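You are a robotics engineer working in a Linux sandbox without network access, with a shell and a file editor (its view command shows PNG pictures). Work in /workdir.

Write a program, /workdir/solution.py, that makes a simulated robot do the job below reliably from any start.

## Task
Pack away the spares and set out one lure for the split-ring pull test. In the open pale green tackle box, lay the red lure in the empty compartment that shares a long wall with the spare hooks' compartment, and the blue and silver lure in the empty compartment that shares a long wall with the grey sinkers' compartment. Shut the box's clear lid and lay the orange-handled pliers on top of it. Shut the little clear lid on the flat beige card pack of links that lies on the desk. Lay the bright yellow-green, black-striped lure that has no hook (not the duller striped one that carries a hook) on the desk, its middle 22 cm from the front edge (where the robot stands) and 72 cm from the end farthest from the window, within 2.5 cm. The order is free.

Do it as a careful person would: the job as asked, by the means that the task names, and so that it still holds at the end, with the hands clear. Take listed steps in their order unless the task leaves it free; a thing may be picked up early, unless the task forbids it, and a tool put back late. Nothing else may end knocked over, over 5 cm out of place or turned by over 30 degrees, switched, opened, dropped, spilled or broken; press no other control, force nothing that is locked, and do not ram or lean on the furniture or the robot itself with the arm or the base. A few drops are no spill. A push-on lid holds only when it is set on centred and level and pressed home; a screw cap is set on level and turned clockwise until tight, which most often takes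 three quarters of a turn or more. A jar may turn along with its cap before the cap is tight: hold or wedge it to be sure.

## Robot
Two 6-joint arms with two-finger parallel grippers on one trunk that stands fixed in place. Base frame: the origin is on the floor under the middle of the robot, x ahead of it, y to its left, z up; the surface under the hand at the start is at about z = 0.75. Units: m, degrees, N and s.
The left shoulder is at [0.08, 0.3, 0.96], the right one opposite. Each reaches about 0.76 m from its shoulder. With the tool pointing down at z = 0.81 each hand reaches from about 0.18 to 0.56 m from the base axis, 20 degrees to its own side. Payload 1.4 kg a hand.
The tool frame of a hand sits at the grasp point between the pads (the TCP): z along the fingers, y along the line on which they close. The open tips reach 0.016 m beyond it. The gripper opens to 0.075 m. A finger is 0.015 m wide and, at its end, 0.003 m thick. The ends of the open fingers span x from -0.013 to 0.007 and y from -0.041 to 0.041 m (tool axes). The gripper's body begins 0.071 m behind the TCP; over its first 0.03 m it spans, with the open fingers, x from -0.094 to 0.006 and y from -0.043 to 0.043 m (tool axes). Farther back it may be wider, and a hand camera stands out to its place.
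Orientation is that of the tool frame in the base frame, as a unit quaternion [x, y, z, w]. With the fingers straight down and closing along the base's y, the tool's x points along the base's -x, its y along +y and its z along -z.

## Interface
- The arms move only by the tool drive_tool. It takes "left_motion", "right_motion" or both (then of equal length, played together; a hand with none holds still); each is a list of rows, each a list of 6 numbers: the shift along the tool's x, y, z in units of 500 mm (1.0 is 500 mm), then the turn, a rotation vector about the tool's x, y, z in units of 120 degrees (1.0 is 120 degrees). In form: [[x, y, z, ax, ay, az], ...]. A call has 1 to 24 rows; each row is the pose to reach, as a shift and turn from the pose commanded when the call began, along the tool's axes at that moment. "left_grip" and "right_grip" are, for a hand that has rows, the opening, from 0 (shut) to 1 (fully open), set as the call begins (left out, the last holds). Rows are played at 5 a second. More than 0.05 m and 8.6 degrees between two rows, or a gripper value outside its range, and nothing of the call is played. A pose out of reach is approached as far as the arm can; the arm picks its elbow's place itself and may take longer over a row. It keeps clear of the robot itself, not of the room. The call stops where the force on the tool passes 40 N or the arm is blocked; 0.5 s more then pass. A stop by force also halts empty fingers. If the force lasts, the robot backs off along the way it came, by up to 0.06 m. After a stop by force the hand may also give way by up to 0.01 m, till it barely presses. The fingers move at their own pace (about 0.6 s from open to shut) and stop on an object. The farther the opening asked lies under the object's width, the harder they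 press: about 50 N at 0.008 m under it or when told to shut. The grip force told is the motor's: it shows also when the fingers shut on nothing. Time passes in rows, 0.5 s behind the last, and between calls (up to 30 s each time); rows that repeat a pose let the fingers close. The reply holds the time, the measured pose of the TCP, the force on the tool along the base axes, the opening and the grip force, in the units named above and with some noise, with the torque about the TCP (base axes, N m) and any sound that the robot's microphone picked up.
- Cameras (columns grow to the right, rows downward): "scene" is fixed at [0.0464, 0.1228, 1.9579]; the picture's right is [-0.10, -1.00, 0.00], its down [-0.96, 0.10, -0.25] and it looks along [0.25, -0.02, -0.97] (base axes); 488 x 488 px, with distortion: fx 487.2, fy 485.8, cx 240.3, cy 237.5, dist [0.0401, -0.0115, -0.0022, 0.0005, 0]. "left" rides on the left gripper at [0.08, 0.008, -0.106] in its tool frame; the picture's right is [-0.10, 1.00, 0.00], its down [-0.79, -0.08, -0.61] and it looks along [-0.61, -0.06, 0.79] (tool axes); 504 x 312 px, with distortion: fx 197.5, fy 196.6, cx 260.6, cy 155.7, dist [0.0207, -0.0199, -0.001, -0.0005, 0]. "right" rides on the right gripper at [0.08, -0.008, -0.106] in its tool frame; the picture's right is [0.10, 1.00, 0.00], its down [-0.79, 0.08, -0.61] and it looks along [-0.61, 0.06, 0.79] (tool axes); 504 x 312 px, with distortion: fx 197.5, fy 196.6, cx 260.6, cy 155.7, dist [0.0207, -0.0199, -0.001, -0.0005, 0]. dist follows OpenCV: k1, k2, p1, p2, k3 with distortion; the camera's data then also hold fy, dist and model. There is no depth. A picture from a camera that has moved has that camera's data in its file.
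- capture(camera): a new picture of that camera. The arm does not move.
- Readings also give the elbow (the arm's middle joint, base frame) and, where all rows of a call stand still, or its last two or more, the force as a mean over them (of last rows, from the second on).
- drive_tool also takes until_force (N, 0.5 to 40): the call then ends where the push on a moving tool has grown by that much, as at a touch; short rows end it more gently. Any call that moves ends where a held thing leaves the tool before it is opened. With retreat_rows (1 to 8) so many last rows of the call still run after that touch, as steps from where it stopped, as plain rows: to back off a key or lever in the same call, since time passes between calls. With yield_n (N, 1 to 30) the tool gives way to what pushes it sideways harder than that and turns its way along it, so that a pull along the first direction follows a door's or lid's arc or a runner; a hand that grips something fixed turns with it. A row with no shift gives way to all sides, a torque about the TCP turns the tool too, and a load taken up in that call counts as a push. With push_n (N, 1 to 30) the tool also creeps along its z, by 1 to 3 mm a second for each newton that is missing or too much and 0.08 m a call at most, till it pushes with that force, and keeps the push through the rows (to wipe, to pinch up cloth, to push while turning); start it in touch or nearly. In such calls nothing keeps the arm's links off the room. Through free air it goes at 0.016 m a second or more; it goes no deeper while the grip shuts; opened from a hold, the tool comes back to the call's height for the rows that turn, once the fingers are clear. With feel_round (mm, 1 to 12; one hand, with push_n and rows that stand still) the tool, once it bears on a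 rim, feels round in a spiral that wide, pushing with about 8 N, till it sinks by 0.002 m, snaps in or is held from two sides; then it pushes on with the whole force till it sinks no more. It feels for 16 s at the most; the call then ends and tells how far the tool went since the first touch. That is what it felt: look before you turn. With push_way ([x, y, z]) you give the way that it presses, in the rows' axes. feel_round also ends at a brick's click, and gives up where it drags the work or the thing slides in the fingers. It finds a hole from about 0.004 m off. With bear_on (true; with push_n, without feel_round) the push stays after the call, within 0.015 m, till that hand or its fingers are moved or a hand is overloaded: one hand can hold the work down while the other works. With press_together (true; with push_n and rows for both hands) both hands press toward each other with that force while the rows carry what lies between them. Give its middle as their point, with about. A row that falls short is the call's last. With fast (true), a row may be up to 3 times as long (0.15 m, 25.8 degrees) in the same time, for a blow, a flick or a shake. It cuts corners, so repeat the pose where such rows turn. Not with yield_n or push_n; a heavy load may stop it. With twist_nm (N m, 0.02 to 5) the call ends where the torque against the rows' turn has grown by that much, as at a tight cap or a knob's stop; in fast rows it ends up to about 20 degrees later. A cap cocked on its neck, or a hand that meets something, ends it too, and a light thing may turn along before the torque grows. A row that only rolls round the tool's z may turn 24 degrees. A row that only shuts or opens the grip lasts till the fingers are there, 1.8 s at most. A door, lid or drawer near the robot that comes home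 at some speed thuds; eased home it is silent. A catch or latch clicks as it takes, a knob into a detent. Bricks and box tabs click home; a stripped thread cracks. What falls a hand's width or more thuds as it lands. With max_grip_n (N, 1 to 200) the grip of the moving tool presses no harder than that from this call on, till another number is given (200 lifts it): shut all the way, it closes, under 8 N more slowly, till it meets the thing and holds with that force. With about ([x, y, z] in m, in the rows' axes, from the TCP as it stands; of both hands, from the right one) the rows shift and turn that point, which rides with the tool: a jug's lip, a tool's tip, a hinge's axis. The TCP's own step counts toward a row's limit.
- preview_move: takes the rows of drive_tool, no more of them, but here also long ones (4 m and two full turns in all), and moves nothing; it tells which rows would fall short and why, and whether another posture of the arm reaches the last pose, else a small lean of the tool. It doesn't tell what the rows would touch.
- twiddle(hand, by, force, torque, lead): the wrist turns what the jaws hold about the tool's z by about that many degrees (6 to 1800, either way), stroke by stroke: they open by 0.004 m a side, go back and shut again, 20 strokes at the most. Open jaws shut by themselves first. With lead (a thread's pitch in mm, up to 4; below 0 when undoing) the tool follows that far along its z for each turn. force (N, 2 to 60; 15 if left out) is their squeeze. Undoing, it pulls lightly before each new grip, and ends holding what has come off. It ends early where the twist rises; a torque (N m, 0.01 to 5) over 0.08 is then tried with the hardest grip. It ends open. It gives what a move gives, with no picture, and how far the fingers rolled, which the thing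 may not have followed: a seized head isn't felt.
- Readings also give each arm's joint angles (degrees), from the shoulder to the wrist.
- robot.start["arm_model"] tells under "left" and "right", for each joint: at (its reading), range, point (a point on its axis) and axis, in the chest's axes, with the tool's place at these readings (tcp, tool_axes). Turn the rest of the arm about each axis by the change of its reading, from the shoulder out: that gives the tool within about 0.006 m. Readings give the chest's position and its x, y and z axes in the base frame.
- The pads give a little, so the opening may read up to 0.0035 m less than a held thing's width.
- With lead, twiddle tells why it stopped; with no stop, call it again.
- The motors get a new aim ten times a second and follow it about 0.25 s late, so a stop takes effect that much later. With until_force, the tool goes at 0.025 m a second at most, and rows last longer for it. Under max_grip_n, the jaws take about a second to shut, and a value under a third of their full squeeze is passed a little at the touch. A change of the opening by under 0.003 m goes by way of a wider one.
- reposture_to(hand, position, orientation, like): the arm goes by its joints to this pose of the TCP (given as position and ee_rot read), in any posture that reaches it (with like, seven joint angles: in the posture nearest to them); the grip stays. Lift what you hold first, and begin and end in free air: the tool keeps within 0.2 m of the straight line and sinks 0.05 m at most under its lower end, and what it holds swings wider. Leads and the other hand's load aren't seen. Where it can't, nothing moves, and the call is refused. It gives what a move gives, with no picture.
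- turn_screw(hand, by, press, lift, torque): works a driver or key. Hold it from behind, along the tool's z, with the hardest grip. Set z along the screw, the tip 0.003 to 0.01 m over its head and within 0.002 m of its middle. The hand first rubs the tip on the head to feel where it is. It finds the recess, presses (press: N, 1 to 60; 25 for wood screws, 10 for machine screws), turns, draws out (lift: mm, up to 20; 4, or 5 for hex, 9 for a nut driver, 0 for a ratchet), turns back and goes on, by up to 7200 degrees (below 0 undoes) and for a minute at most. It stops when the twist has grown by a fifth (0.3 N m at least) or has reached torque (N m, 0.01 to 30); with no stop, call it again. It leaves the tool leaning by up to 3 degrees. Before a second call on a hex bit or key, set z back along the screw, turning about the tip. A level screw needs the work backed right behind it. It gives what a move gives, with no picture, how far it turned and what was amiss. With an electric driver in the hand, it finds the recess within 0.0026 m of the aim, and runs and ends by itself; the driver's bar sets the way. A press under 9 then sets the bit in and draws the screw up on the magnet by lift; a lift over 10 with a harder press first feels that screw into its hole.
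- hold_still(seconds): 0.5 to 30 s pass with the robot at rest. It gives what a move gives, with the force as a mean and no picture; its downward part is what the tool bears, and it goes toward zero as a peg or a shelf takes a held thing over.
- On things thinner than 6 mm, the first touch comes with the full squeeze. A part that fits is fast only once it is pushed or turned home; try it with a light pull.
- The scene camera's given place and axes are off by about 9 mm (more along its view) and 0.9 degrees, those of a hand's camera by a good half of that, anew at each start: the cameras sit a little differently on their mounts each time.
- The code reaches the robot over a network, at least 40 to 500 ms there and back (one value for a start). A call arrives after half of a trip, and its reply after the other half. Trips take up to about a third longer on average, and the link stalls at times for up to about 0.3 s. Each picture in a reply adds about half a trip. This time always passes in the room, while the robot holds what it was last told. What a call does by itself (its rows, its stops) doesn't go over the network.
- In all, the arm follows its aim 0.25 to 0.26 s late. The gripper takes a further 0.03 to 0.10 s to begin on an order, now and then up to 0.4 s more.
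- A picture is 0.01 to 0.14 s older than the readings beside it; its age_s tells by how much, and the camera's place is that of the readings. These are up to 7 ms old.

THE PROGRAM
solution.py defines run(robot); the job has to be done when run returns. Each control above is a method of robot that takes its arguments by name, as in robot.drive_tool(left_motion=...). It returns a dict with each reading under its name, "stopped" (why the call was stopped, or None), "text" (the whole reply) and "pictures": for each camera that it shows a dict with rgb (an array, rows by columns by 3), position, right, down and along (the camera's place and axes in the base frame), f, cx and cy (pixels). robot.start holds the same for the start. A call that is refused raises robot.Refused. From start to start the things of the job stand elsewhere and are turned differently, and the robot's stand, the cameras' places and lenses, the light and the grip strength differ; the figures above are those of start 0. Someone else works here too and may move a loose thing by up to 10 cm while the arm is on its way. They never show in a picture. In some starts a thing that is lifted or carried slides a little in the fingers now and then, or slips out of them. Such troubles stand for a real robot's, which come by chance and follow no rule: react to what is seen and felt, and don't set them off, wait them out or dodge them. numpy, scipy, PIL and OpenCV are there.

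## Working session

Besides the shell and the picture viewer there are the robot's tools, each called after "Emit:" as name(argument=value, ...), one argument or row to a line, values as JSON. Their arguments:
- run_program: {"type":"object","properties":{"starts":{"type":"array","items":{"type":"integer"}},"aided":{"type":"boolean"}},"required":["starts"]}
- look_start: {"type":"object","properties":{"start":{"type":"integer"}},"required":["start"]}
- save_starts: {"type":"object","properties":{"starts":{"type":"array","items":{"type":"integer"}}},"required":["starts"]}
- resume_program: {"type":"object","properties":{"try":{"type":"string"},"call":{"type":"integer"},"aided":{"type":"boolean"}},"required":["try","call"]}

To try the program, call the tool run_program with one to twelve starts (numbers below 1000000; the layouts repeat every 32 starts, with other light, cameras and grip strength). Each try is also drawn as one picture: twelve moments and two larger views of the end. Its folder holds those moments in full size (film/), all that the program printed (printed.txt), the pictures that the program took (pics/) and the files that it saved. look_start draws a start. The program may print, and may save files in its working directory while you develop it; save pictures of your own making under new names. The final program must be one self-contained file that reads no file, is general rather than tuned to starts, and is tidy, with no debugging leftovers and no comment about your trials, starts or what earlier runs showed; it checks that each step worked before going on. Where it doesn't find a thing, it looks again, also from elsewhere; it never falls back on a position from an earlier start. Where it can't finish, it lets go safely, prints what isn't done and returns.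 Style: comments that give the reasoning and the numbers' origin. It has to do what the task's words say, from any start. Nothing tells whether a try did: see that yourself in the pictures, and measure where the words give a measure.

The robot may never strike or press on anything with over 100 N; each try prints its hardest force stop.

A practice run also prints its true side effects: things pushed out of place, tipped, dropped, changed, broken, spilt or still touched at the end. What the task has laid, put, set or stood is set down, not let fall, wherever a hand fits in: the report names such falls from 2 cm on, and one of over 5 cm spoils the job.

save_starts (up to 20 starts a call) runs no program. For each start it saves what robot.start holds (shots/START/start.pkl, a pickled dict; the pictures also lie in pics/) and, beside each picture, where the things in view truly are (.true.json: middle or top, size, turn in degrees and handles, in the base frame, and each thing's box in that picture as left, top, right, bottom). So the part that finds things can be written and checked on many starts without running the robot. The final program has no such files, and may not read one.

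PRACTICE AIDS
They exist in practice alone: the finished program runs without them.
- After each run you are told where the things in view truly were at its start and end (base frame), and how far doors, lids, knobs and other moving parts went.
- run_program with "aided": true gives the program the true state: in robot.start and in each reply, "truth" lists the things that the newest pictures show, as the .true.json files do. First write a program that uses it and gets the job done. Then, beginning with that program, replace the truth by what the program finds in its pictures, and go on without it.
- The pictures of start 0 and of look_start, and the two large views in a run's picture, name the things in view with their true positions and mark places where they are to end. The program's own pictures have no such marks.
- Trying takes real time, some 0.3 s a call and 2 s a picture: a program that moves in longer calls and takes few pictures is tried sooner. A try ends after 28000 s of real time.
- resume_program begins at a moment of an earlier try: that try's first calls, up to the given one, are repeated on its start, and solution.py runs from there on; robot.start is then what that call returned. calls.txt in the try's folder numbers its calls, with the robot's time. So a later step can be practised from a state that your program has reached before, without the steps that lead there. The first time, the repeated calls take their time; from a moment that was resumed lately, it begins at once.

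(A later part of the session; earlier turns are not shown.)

Emit:
run_program(
  starts=[74,75,76,77,78,79],
)

```text
start 74: the program ran to its end; ended at 459 s after 154 calls; force stops 0; side effects: none; picture: runs/028_start74/film.png
truly, at the start (base frame, m): red lure middle [0.429, -0.021, 0.756], turned -92.0 degrees; back left tackle box compartment top [0.527, -0.208, 0.753], turned -130.0 degrees; blue lure middle [0.466, -0.436, 0.756], turned -42.0 degrees; back right tackle box compartment top [0.463, -0.283, 0.753], turned -130.0 degrees; tackle box lid middle [0.529, -0.274, 0.858], turned to 95.0 degrees (shut 0.0, open 115.0); link pack lid middle [0.51, 0.247, 0.782], turned to 100.0 degrees (shut 0.0, open 170.0); pliers middle [0.581, 0.087, 0.758], turned 61.0 degrees; tackle box middle [0.468, -0.223, 0.768], turned -130.0 degrees; lime lure middle [0.455, 0.129, 0.756], turned -90.0 degrees; desk front top [0.485, 0.02, 0.75], turned -90.0 degrees; large sinker middle [0.386, -0.248, 0.765], turned -130.0 degrees; middle sinker middle [0.418, -0.246, 0.764], turned -130.0 degrees; small link pack middle [0.5, 0.25, 0.754], turned -90.0 degrees; small sinker middle [0.418, -0.214, 0.762], turned -130.0 degrees; tackle box catch middle [0.527, -0.273, 0.931], turned to -0.0 degrees (shut 0.0, open 30.0); shad lure middle [0.784, 0.231, 0.757], turned -99.0 degrees
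truly, at the end (base frame, m): red lure middle [0.531, -0.213, 0.759], turned -135.0 degrees; back left tackle box compartment top [0.528, -0.209, 0.753], turned -130.0 degrees; blue lure middle [0.472, -0.285, 0.759], turned 62.0 degrees; back right tackle box compartment top [0.465, -0.284, 0.753], turned -130.0 degrees; tackle box lid middle [0.47, -0.224, 0.788], turned to -0.0 degrees (shut 0.0, open 115.0); link pack lid middle [0.54, 0.247, 0.76], turned to -0.0 degrees (shut 0.0, open 170.0); pliers middle [0.471, -0.231, 0.797], turned 49.0 degrees; tackle box middle [0.469, -0.224, 0.768], turned -130.0 degrees; lime lure middle [0.571, 0.125, 0.756], turned 91.0 degrees; desk front top [0.485, 0.02, 0.75], turned -90.0 degrees
truly, parts that move: tackle box lid turns from 0 (shut) to 115 (open) degrees: 95 at the start, -0 to 95.1 on the way, -0 at the end; link pack lid turns from 0 (shut) to 170 (open) degrees: 100 at the start, -0 to 100 on the way, -0 at the end; tackle box catch turns from 0 (shut) to 30 (open) degrees: -0 at the start, -0 to 5 on the way, -0 at the end; scale hook turns from -100 (shut) to 100 (open) degrees: -0.1 at the start, -0.1 to -0.1 on the way, -0.1 at the end; battery lid turns from 0 (shut) to 120 (open) degrees: -0 at the start, -0 to -0 on the way, -0 at the end; scale power button slides from 0 (shut) to 2 (open) mm: -0 at the start, -0 to -0 on the way, -0 at the end; scale ring turns from -100 (shut) to 100 (open) degrees: 15.1 at the start, 15.1 to 15.1 on the way, 15.1 at the end; load stem slides from -1 (shut) to 6 (open) mm: -0 at the start, -0 to -0 on the way, -0 at the end
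Trouble: the pair of pliers slipped out of the fingers.

start 75: the program ran to its end; ended at 339 s after 122 calls; force stops 0; side effects: none; picture: runs/028_start75/film.png
truly, at the start (base frame, m): red lure middle [0.36, 0.068, 0.756], turned -64.0 degrees; back left tackle box compartment top [0.438, -0.085, 0.753], turned -41.0 degrees; blue lure middle [0.395, -0.329, 0.756], turned -147.0 degrees; back right tackle box compartment top [0.511, -0.15, 0.753], turned -41.0 degrees; tackle box lid middle [0.504, -0.084, 0.858], turned to 95.0 degrees (shut 0.0, open 115.0); link pack lid middle [0.46, 0.297, 0.782], turned to 100.0 degrees (shut 0.0, open 170.0); pliers middle [0.524, 0.095, 0.758], turned -33.0 degrees; tackle box middle [0.451, -0.144, 0.768], turned -41.0 degrees; lime lure middle [0.397, 0.171, 0.756], turned -90.0 degrees; desk front top [0.435, 0.07, 0.75], turned -90.0 degrees; small link pack middle [0.45, 0.3, 0.754], turned -90.0 degrees; large sinker middle [0.475, -0.227, 0.765], turned -41.0 degrees; small sinker middle [0.441, -0.193, 0.762], turned -41.0 degrees; middle sinker middle [0.473, -0.195, 0.764], turned -41.0 degrees; treble hook middle [0.407, -0.141, 0.76], turned -61.0 degrees; treble hook middle [0.374, -0.126, 0.76], turned -31.0 degrees
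truly, at the end (base frame, m): red lure middle [0.439, -0.074, 0.759], turned -42.0 degrees; blue lure middle [0.521, -0.148, 0.759], turned 140.0 degrees; back right tackle box compartment top [0.512, -0.15, 0.753], turned -41.0 degrees; tackle box lid middle [0.452, -0.144, 0.788], turned to -0.0 degrees (shut 0.0, open 115.0); link pack lid middle [0.49, 0.297, 0.76], turned to -0.0 degrees (shut 0.0, open 170.0); pliers middle [0.442, -0.145, 0.797], turned -43.0 degrees; tackle box middle [0.452, -0.144, 0.768], turned -41.0 degrees; lime lure middle [0.522, 0.167, 0.756], turned 90.0 degrees; desk front top [0.435, 0.07, 0.75], turned -90.0 degrees; small link pack middle [0.454, 0.301, 0.754], turned -91.0 degrees
truly, parts that move: tackle box lid turns from 0 (shut) to 115 (open) degrees: 95 at the start, -0 to 95.3 on the way, -0 at the end; link pack lid turns from 0 (shut) to 170 (open) degrees: 100 at the start, -0 to 100 on the way, -0 at the end; tackle box catch turns from 0 (shut) to 30 (open) degrees: -0 at the start, -0 to 5.4 on the way, -0 at the end; scale hook turns from -100 (shut) to 100 (open) degrees: -0.1 at the start, -0.1 to -0.1 on the way, -0.1 at the end; battery lid turns from 0 (shut) to 120 (open) degrees: -0 at the start, -0 to -0 on the way, -0 at the end; scale power button slides from 0 (shut) to 2 (open) mm: -0 at the start, -0 to -0 on the way, -0 at the end; link pack catch turns from 0 (shut) to 30 (open) degrees: -0 at the start, -0 to -0 on the way, -0 at the end; scale zero button slides from 0 (shut) to 2 (open) mm: -0 at the start, -0 to -0 on the way, -0 at the end

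start 76: the program ran to its end; ended at 407 s after 129 calls; force stops 0; side effects: none; picture: runs/028_start76/film.png
truly, at the start (base frame, m): red lure middle [0.32, 0.111, 0.756], turned 17.0 degrees; back left tackle box compartment top [0.344, -0.036, 0.753], turned 15.0 degrees; blue lure middle [0.339, -0.304, 0.756], turned -147.0 degrees; back right tackle box compartment top [0.439, -0.01, 0.753], turned 15.0 degrees; tackle box lid middle [0.38, 0.02, 0.858], turned to 95.0 degrees (shut 0.0, open 115.0); link pack lid middle [0.41, 0.347, 0.782], turned to 100.0 degrees (shut 0.0, open 170.0); pliers middle [0.487, 0.177, 0.758], turned 97.0 degrees; tackle box middle [0.4, -0.057, 0.768], turned 15.0 degrees; lime lure middle [0.357, 0.226, 0.756], turned -90.0 degrees; desk front top [0.385, 0.12, 0.75], turned -90.0 degrees; link pack catch middle [0.41, 0.347, 0.801], turned to -0.0 degrees (shut 0.0, open 30.0); small link pack middle [0.4, 0.35, 0.754], turned -90.0 degrees; treble hook middle [0.343, -0.111, 0.76], turned 25.0 degrees; treble hook middle [0.373, -0.093, 0.76], turned -5.0 degrees; small sinker middle [0.436, -0.093, 0.762], turned 15.0 degrees; large sinker middle [0.482, -0.084, 0.765], turned 15.0 degrees
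truly, at the end (base frame, m): red lure middle [0.329, -0.03, 0.759], turned 11.0 degrees; back left tackle box compartment top [0.344, -0.036, 0.753], turned 15.0 degrees; blue lure middle [0.438, -0.007, 0.759], turned -169.0 degrees; back right tackle box compartment top [0.438, -0.011, 0.753], turned 15.0 degrees; tackle box lid middle [0.4, -0.057, 0.788], turned to -0.0 degrees (shut 0.0, open 115.0); link pack lid middle [0.445, 0.347, 0.76], turned to -0.0 degrees (shut 0.0, open 170.0); pliers middle [0.398, -0.046, 0.797], turned -157.0 degrees; tackle box middle [0.4, -0.057, 0.768], turned 15.0 degrees; lime lure middle [0.473, 0.229, 0.756], turned 90.0 degrees; desk front top [0.385, 0.12, 0.75], turned -90.0 degrees; small link pack middle [0.409, 0.353, 0.754], turned -94.0 degrees; laptop charger middle [0.325, 0.94, 0.8], turned -90.0 degrees
truly, parts that move: tackle box lid turns from 0 (shut) to 115 (open) degrees: 95 at the start, -0 to 95.6 on the way, -0 at the end; link pack lid turns from 0 (shut) to 170 (open) degrees: 100 at the start, -0 to 100 on the way, -0 at the end; link pack catch turns from 0 (shut) to 30 (open) degrees: -0 at the start, -0 to -0 on the way, -0 at the end; tackle box catch turns from 0 (shut) to 30 (open) degrees: -0 at the start, -0 to 4.6 on the way, -0 at the end; scale hook turns from -100 (shut) to 100 (open) degrees: -0.1 at the start, -0.1 to -0.1 on the way, -0.1 at the end; battery lid turns from 0 (shut) to 120 (open) degrees: -0 at the start, -0 to -0 on the way, -0 at the end; scale power button slides from 0 (shut) to 2 (open) mm: -0 at the start, -0 to -0 on the way, -0 at the end; scale zero button slides from 0 (shut) to 2 (open) mm: -0 at the start, -0 to -0 on the way, -0 at the end

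start 77: the program ran to its end; ended at 397 s after 127 calls; force stops 0; side effects: none; picture: runs/028_start77/film.png
truly, at the start (base frame, m): red lure middle [0.292, 0.021, 0.756], turned 51.0 degrees; back left tackle box compartment top [0.405, -0.13, 0.753], turned -82.0 degrees; blue lure middle [0.345, -0.407, 0.756], turned 38.0 degrees; back right tackle box compartment top [0.418, -0.227, 0.753], turned -82.0 degrees; tackle box lid middle [0.456, -0.172, 0.858], turned to 95.0 degrees (shut 0.0, open 115.0); link pack lid middle [0.41, 0.247, 0.782], turned to 100.0 degrees (shut 0.0, open 170.0); pliers middle [0.475, 0.11, 0.758], turned 165.0 degrees; tackle box middle [0.377, -0.183, 0.768], turned -82.0 degrees; lime lure middle [0.336, 0.129, 0.756], turned -90.0 degrees; desk front top [0.385, 0.02, 0.75], turned -90.0 degrees; link pack catch middle [0.41, 0.247, 0.801], turned to -0.0 degrees (shut 0.0, open 30.0); large sinker middle [0.34, -0.261, 0.765], turned -82.0 degrees; small link pack middle [0.4, 0.25, 0.754], turned -90.0 degrees; middle sinker middle [0.36, -0.236, 0.764], turned -82.0 degrees; small sinker middle [0.337, -0.214, 0.762], turned -82.0 degrees; treble hook middle [0.345, -0.152, 0.76], turned -102.0 degrees
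truly, at the end (base frame, m): red lure middle [0.412, -0.125, 0.759], turned -87.0 degrees; back left tackle box compartment top [0.404, -0.13, 0.753], turned -82.0 degrees; blue lure middle [0.429, -0.23, 0.759], turned -89.0 degrees; back right tackle box compartment top [0.419, -0.227, 0.753], turned -82.0 degrees; tackle box lid middle [0.377, -0.184, 0.788], turned to -0.0 degrees (shut 0.0, open 115.0); link pack lid middle [0.443, 0.246, 0.76], turned to -0.0 degrees (shut 0.0, open 170.0); pliers middle [0.383, -0.177, 0.797], turned 106.0 degrees; tackle box middle [0.377, -0.184, 0.768], turned -82.0 degrees; lime lure middle [0.471, 0.118, 0.756], turned -90.0 degrees; desk front top [0.385, 0.02, 0.75], turned -90.0 degrees; laptop charger middle [0.325, 0.84, 0.8], turned -90.0 degrees; small link pack middle [0.407, 0.251, 0.754], turned -92.0 degrees
truly, parts that move: tackle box lid turns from 0 (shut) to 115 (open) degrees: 95 at the start, -0 to 115 on the way, -0 at the end; link pack lid turns from 0 (shut) to 170 (open) degrees: 100 at the start, -0 to 100 on the way, -0 at the end; link pack catch turns from 0 (shut) to 30 (open) degrees: -0 at the start, -0 to -0 on the way, -0 at the end; tackle box catch turns from 0 (shut) to 30 (open) degrees: -0 at the start, -0 to -0 on the way, -0 at the end; scale hook turns from -100 (shut) to 100 (open) degrees: -0.1 at the start, -0.1 to -0.1 on the way, -0.1 at the end; battery lid turns from 0 (shut) to 120 (open) degrees: -0 at the start, -0 to -0 on the way, -0 at the end; scale unit button slides from 0 (shut) to 2 (open) mm: -0 at the start, -0 to -0 on the way, -0 at the end; scale power button slides from 0 (shut) to 2 (open) mm: -0 at the start, -0 to -0 on the way, -0 at the end

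start 78: the program ran to its end; ended at 334 s after 124 calls; force stops 0; side effects: none; picture: runs/028_start78/film.png
truly, at the start (base frame, m): red lure middle [0.383, 0.07, 0.756], turned 0.0 degrees; back left tackle box compartment top [0.47, -0.109, 0.753], turned -118.0 degrees; blue lure middle [0.388, -0.324, 0.756], turned -148.0 degrees; back right tackle box compartment top [0.424, -0.195, 0.753], turned -118.0 degrees; tackle box lid middle [0.486, -0.173, 0.858], turned to 95.0 degrees (shut 0.0, open 115.0); link pack lid middle [0.46, 0.297, 0.782], turned to 100.0 degrees (shut 0.0, open 170.0); pliers middle [0.531, 0.109, 0.758], turned -87.0 degrees; tackle box middle [0.416, -0.136, 0.768], turned -118.0 degrees; lime lure middle [0.38, 0.186, 0.756], turned -90.0 degrees; desk front top [0.435, 0.07, 0.75], turned -90.0 degrees; small link pack middle [0.45, 0.3, 0.754], turned -90.0 degrees; large sinker middle [0.341, -0.177, 0.765], turned -118.0 degrees; middle sinker middle [0.372, -0.168, 0.764], turned -118.0 degrees; small sinker middle [0.366, -0.137, 0.762], turned -118.0 degrees; tackle box catch middle [0.484, -0.171, 0.931], turned to -0.0 degrees (shut 0.0, open 30.0); treble hook middle [0.408, -0.092, 0.76], turned -138.0 degrees
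truly, at the end (base frame, m): red lure middle [0.474, -0.11, 0.759], turned 62.0 degrees; back left tackle box compartment top [0.47, -0.107, 0.753], turned -118.0 degrees; blue lure middle [0.434, -0.2, 0.759], turned -97.0 degrees; back right tackle box compartment top [0.425, -0.194, 0.753], turned -118.0 degrees; tackle box lid middle [0.417, -0.135, 0.788], turned to -0.0 degrees (shut 0.0, open 115.0); link pack lid middle [0.493, 0.297, 0.76], turned to -0.0 degrees (shut 0.0, open 170.0); pliers middle [0.414, -0.127, 0.797], turned -119.0 degrees; tackle box middle [0.417, -0.135, 0.768], turned -118.0 degrees; lime lure middle [0.525, 0.167, 0.756], turned -90.0 degrees; desk front top [0.435, 0.07, 0.75], turned -90.0 degrees
truly, parts that move: tackle box lid turns from 0 (shut) to 115 (open) degrees: 95 at the start, -0 to 95.3 on the way, -0 at the end; link pack lid turns from 0 (shut) to 170 (open) degrees: 100 at the start, -0 to 100 on the way, -0 at the end; tackle box catch turns from 0 (shut) to 30 (open) degrees: -0 at the start, -0 to 5.2 on the way, -0 at the end; scale hook turns from -100 (shut) to 100 (open) degrees: -0.1 at the start, -0.1 to -0.1 on the way, -0.1 at the end; battery lid turns from 0 (shut) to 120 (open) degrees: -0 at the start, -0 to -0 on the way, -0 at the end; scale power button slides from 0 (shut) to 2 (open) mm: -0 at the start, -0 to -0 on the way, -0 at the end; load stem slides from -1 (shut) to 6 (open) mm: -0 at the start, -0 to -0 on the way, -0 at the end; link pack catch turns from 0 (shut) to 30 (open) degrees: -0 at the start, -0 to -0 on the way, -0 at the end

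start 79: the program ran to its end; ended at 402 s after 143 calls; force stops 0; side effects: none; picture: runs/028_start79/film.png
truly, at the start (base frame, m): red lure middle [0.417, 0.041, 0.756], turned 33.0 degrees; back left tackle box compartment top [0.523, -0.13, 0.753], turned -94.0 degrees; blue lure middle [0.426, -0.361, 0.756], turned -164.0 degrees; back right tackle box compartment top [0.517, -0.228, 0.753], turned -94.0 degrees; tackle box lid middle [0.564, -0.182, 0.858], turned to 95.0 degrees (shut 0.0, open 115.0); link pack lid middle [0.51, 0.247, 0.782], turned to 100.0 degrees (shut 0.0, open 170.0); pliers middle [0.553, 0.081, 0.758], turned -68.0 degrees; tackle box middle [0.485, -0.177, 0.768], turned -94.0 degrees; lime lure middle [0.443, 0.153, 0.756], turned -90.0 degrees; desk front top [0.485, 0.02, 0.75], turned -90.0 degrees; large sinker middle [0.433, -0.246, 0.765], turned -94.0 degrees; middle sinker middle [0.458, -0.225, 0.764], turned -94.0 degrees; small sinker middle [0.439, -0.199, 0.762], turned -94.0 degrees; small link pack middle [0.5, 0.25, 0.754], turned -90.0 degrees; tackle box catch middle [0.562, -0.182, 0.931], turned to -0.0 degrees (shut 0.0, open 30.0); treble hook middle [0.46, -0.14, 0.76], turned -114.0 degrees
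truly, at the end (base frame, m): red lure middle [0.526, -0.13, 0.759], turned 84.0 degrees; back left tackle box compartment top [0.523, -0.129, 0.753], turned -93.0 degrees; blue lure middle [0.527, -0.235, 0.759], turned -80.0 degrees; tackle box lid middle [0.485, -0.176, 0.788], turned to -0.0 degrees (shut 0.0, open 115.0); link pack lid middle [0.54, 0.246, 0.76], turned to -0.0 degrees (shut 0.0, open 170.0); pliers middle [0.495, -0.181, 0.797], turned 85.0 degrees; tackle box middle [0.485, -0.176, 0.768], turned -93.0 degrees; lime lure middle [0.57, 0.119, 0.756], turned -89.0 degrees; desk front top [0.485, 0.02, 0.75], turned -90.0 degrees; laptop charger middle [0.425, 0.84, 0.8], turned -90.0 degrees
truly, parts that move: tackle box lid turns from 0 (shut) to 115 (open) degrees: 95 at the start, -0 to 115 on the way, -0 at the end; link pack lid turns from 0 (shut) to 170 (open) degrees: 100 at the start, -0 to 100 on the way, -0 at the end; tackle box catch turns from 0 (shut) to 30 (open) degrees: -0 at the start, -0 to 2.8 on the way, -0 at the end; scale hook turns from -100 (shut) to 100 (open) degrees: -0.1 at the start, -0.1 to -0.1 on the way, -0.1 at the end; battery lid turns from 0 (shut) to 120 (open) degrees: -0 at the start, -0 to -0 on the way, -0 at the end; scale power button slides from 0 (shut) to 2 (open) mm: -0 at the start, -0 to -0 on the way, -0 at the end; scale zero button slides from 0 (shut) to 2 (open) mm: -0 at the start, -0 to -0 on the way, -0 at the end; scale unit button slides from 0 (shut) to 2 (open) mm: -0 at the start, -0 to -0 on the way, -0 at the end
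```

```bash
cd /workdir && grep -H . runs/027_start*/printed.txt runs/028_start*/printed.txt; for d in runs/027_start* runs/028_start*; do cmp $d/solution.py solution.py; done; echo same-checked; ls runs/028_start74/pics | grep png | tail -28 | tr '\n' ' '; python - <<'E'
from PIL import Image, ImageDraw
import glob
ds=sorted(glob.glob('runs/027_start*')+glob.glob('runs/028_start*'))
W=Image.new('RGB',(4*400,3*400))
for i,d in enumerate(ds):
    f=sorted(glob.glob(d+'/pics/*_scene.png'))[-1]
    im=Image.open(f).convert('RGB').resize((400,400),Image.LANCZOS)
    ImageDraw.Draw(im).text((4,4),d[-2:],fill='yellow')
    W.paste(im,((i%4)*400,(i//4)*400))
W.save('v/a.png')
E
```

```text
runs/028_start74/printed.txt:Trouble: the pair of pliers slipped out of the fingers.
same-checked
062_right.png 064_right.png 073_right.png 080_right.png 083_scene.png 084_scene.png 088_right.png 095_scene.png 096_scene.png 099_left.png 101_left.png 111_scene.png 112_scene.png 114_left.png 117_left.png 125_left.png 131_left.png 136_right.png 138_right.png 146_right.png 153_right.png 157_left.png 161_left.png 168_left.png 170_left.png 179_left.png 185_left.png 187_scene.png 
```

View /workdir/v/a.png

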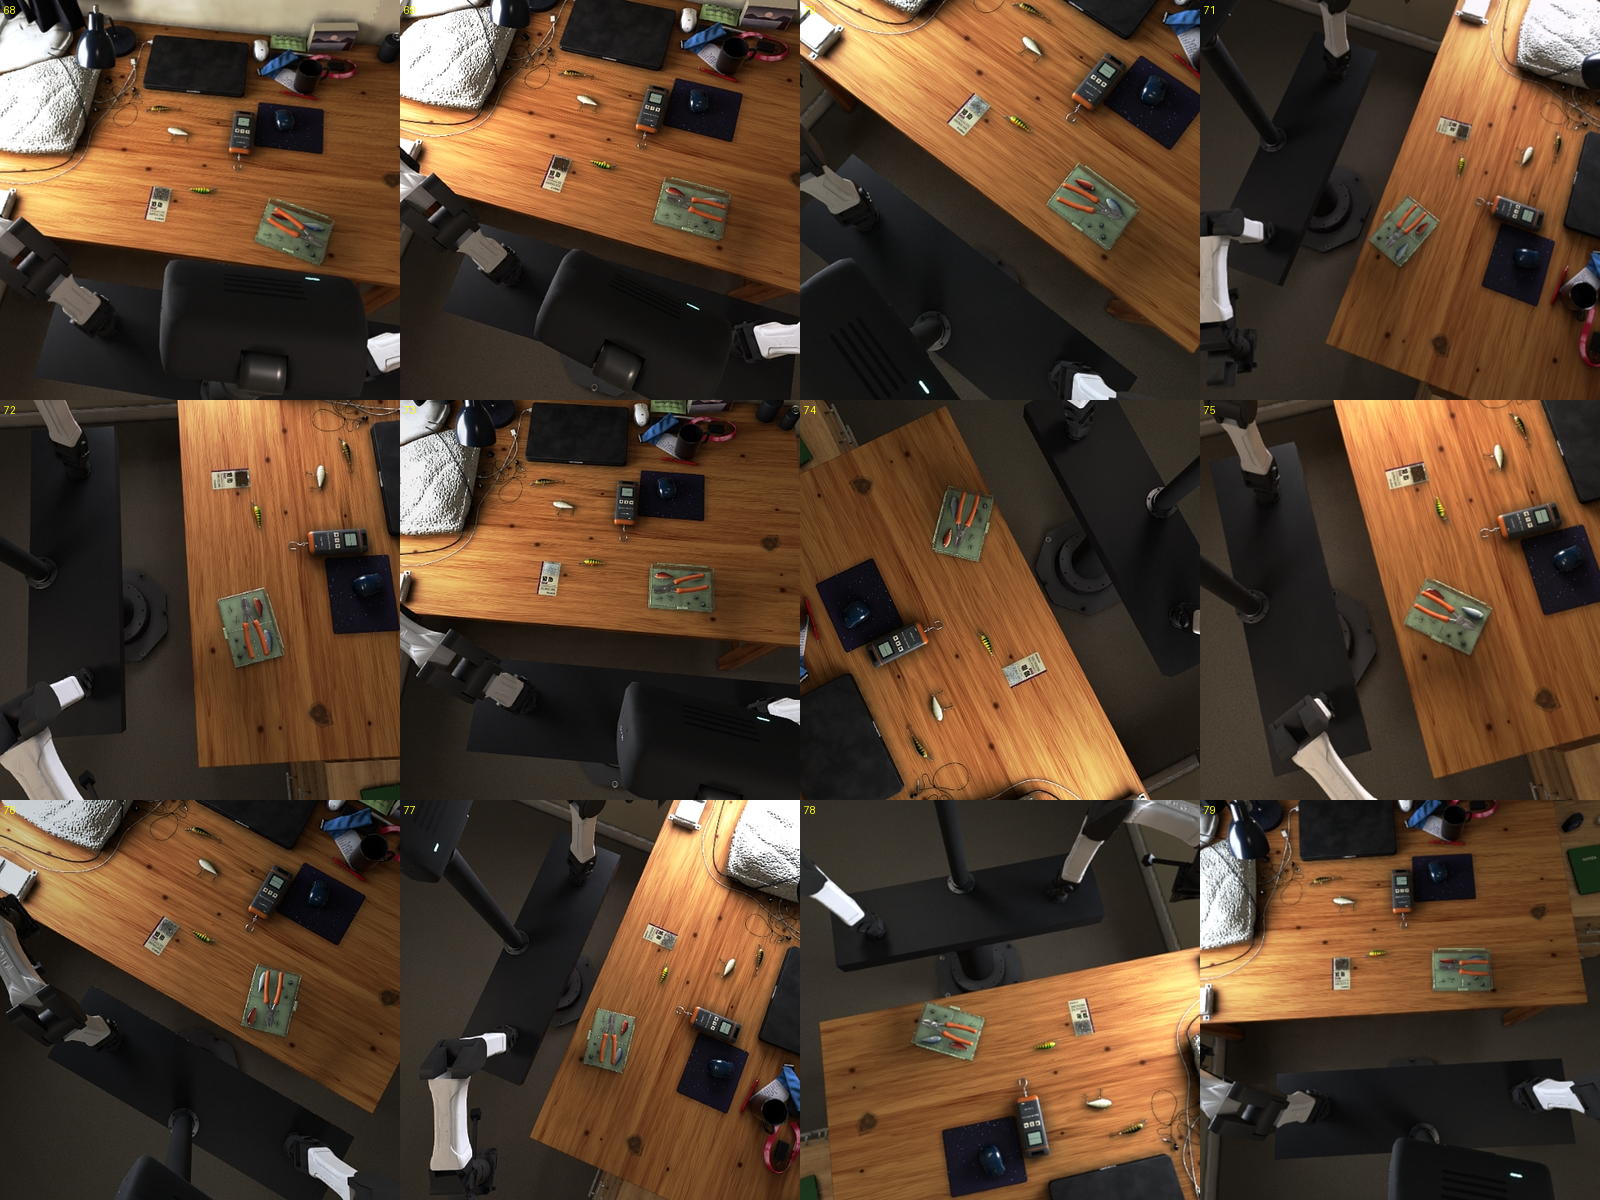

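View /workdir/runs/028_start74/film.png

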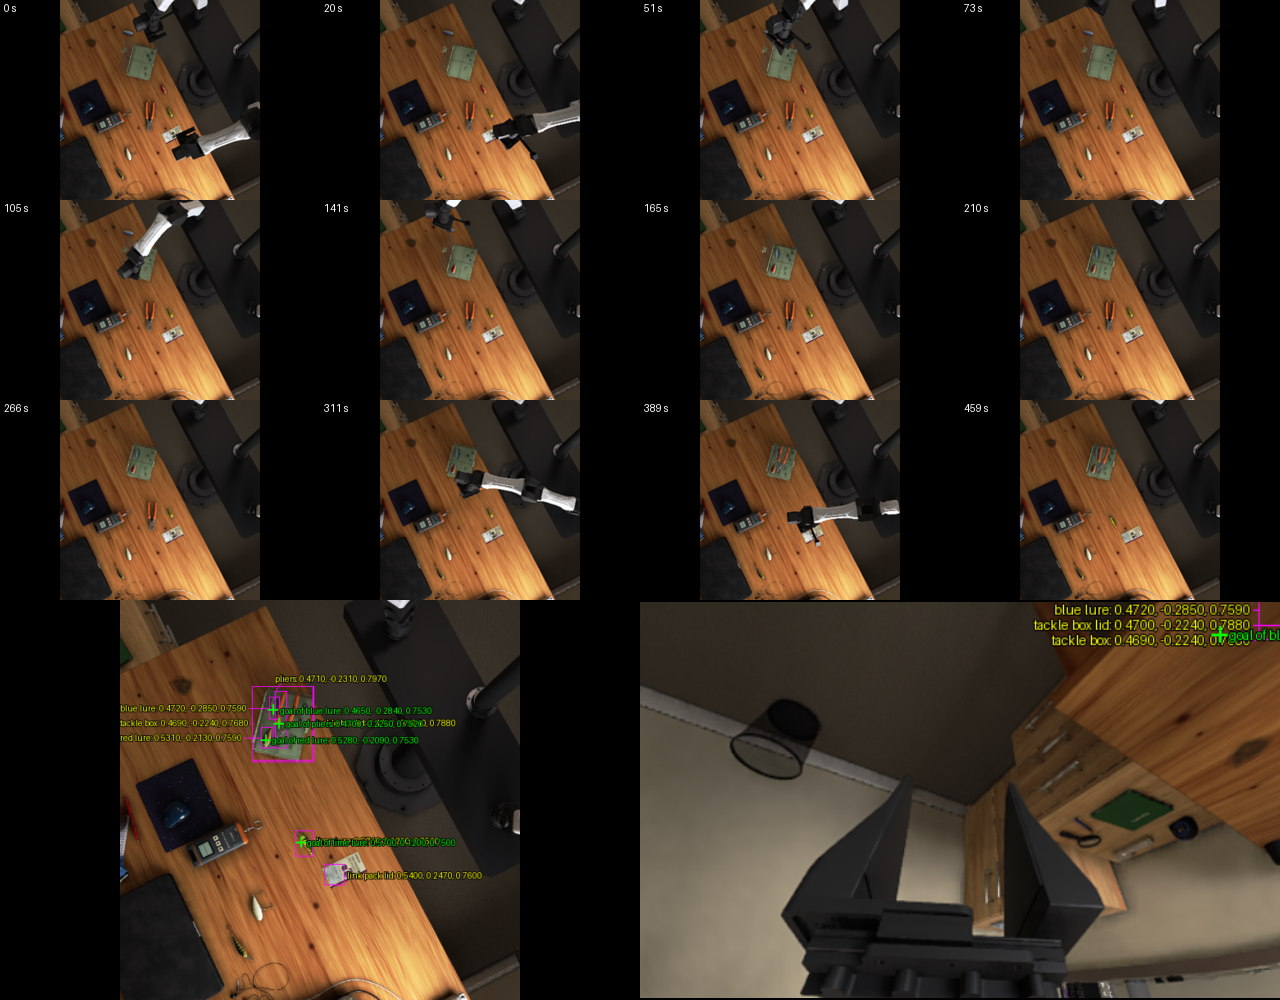

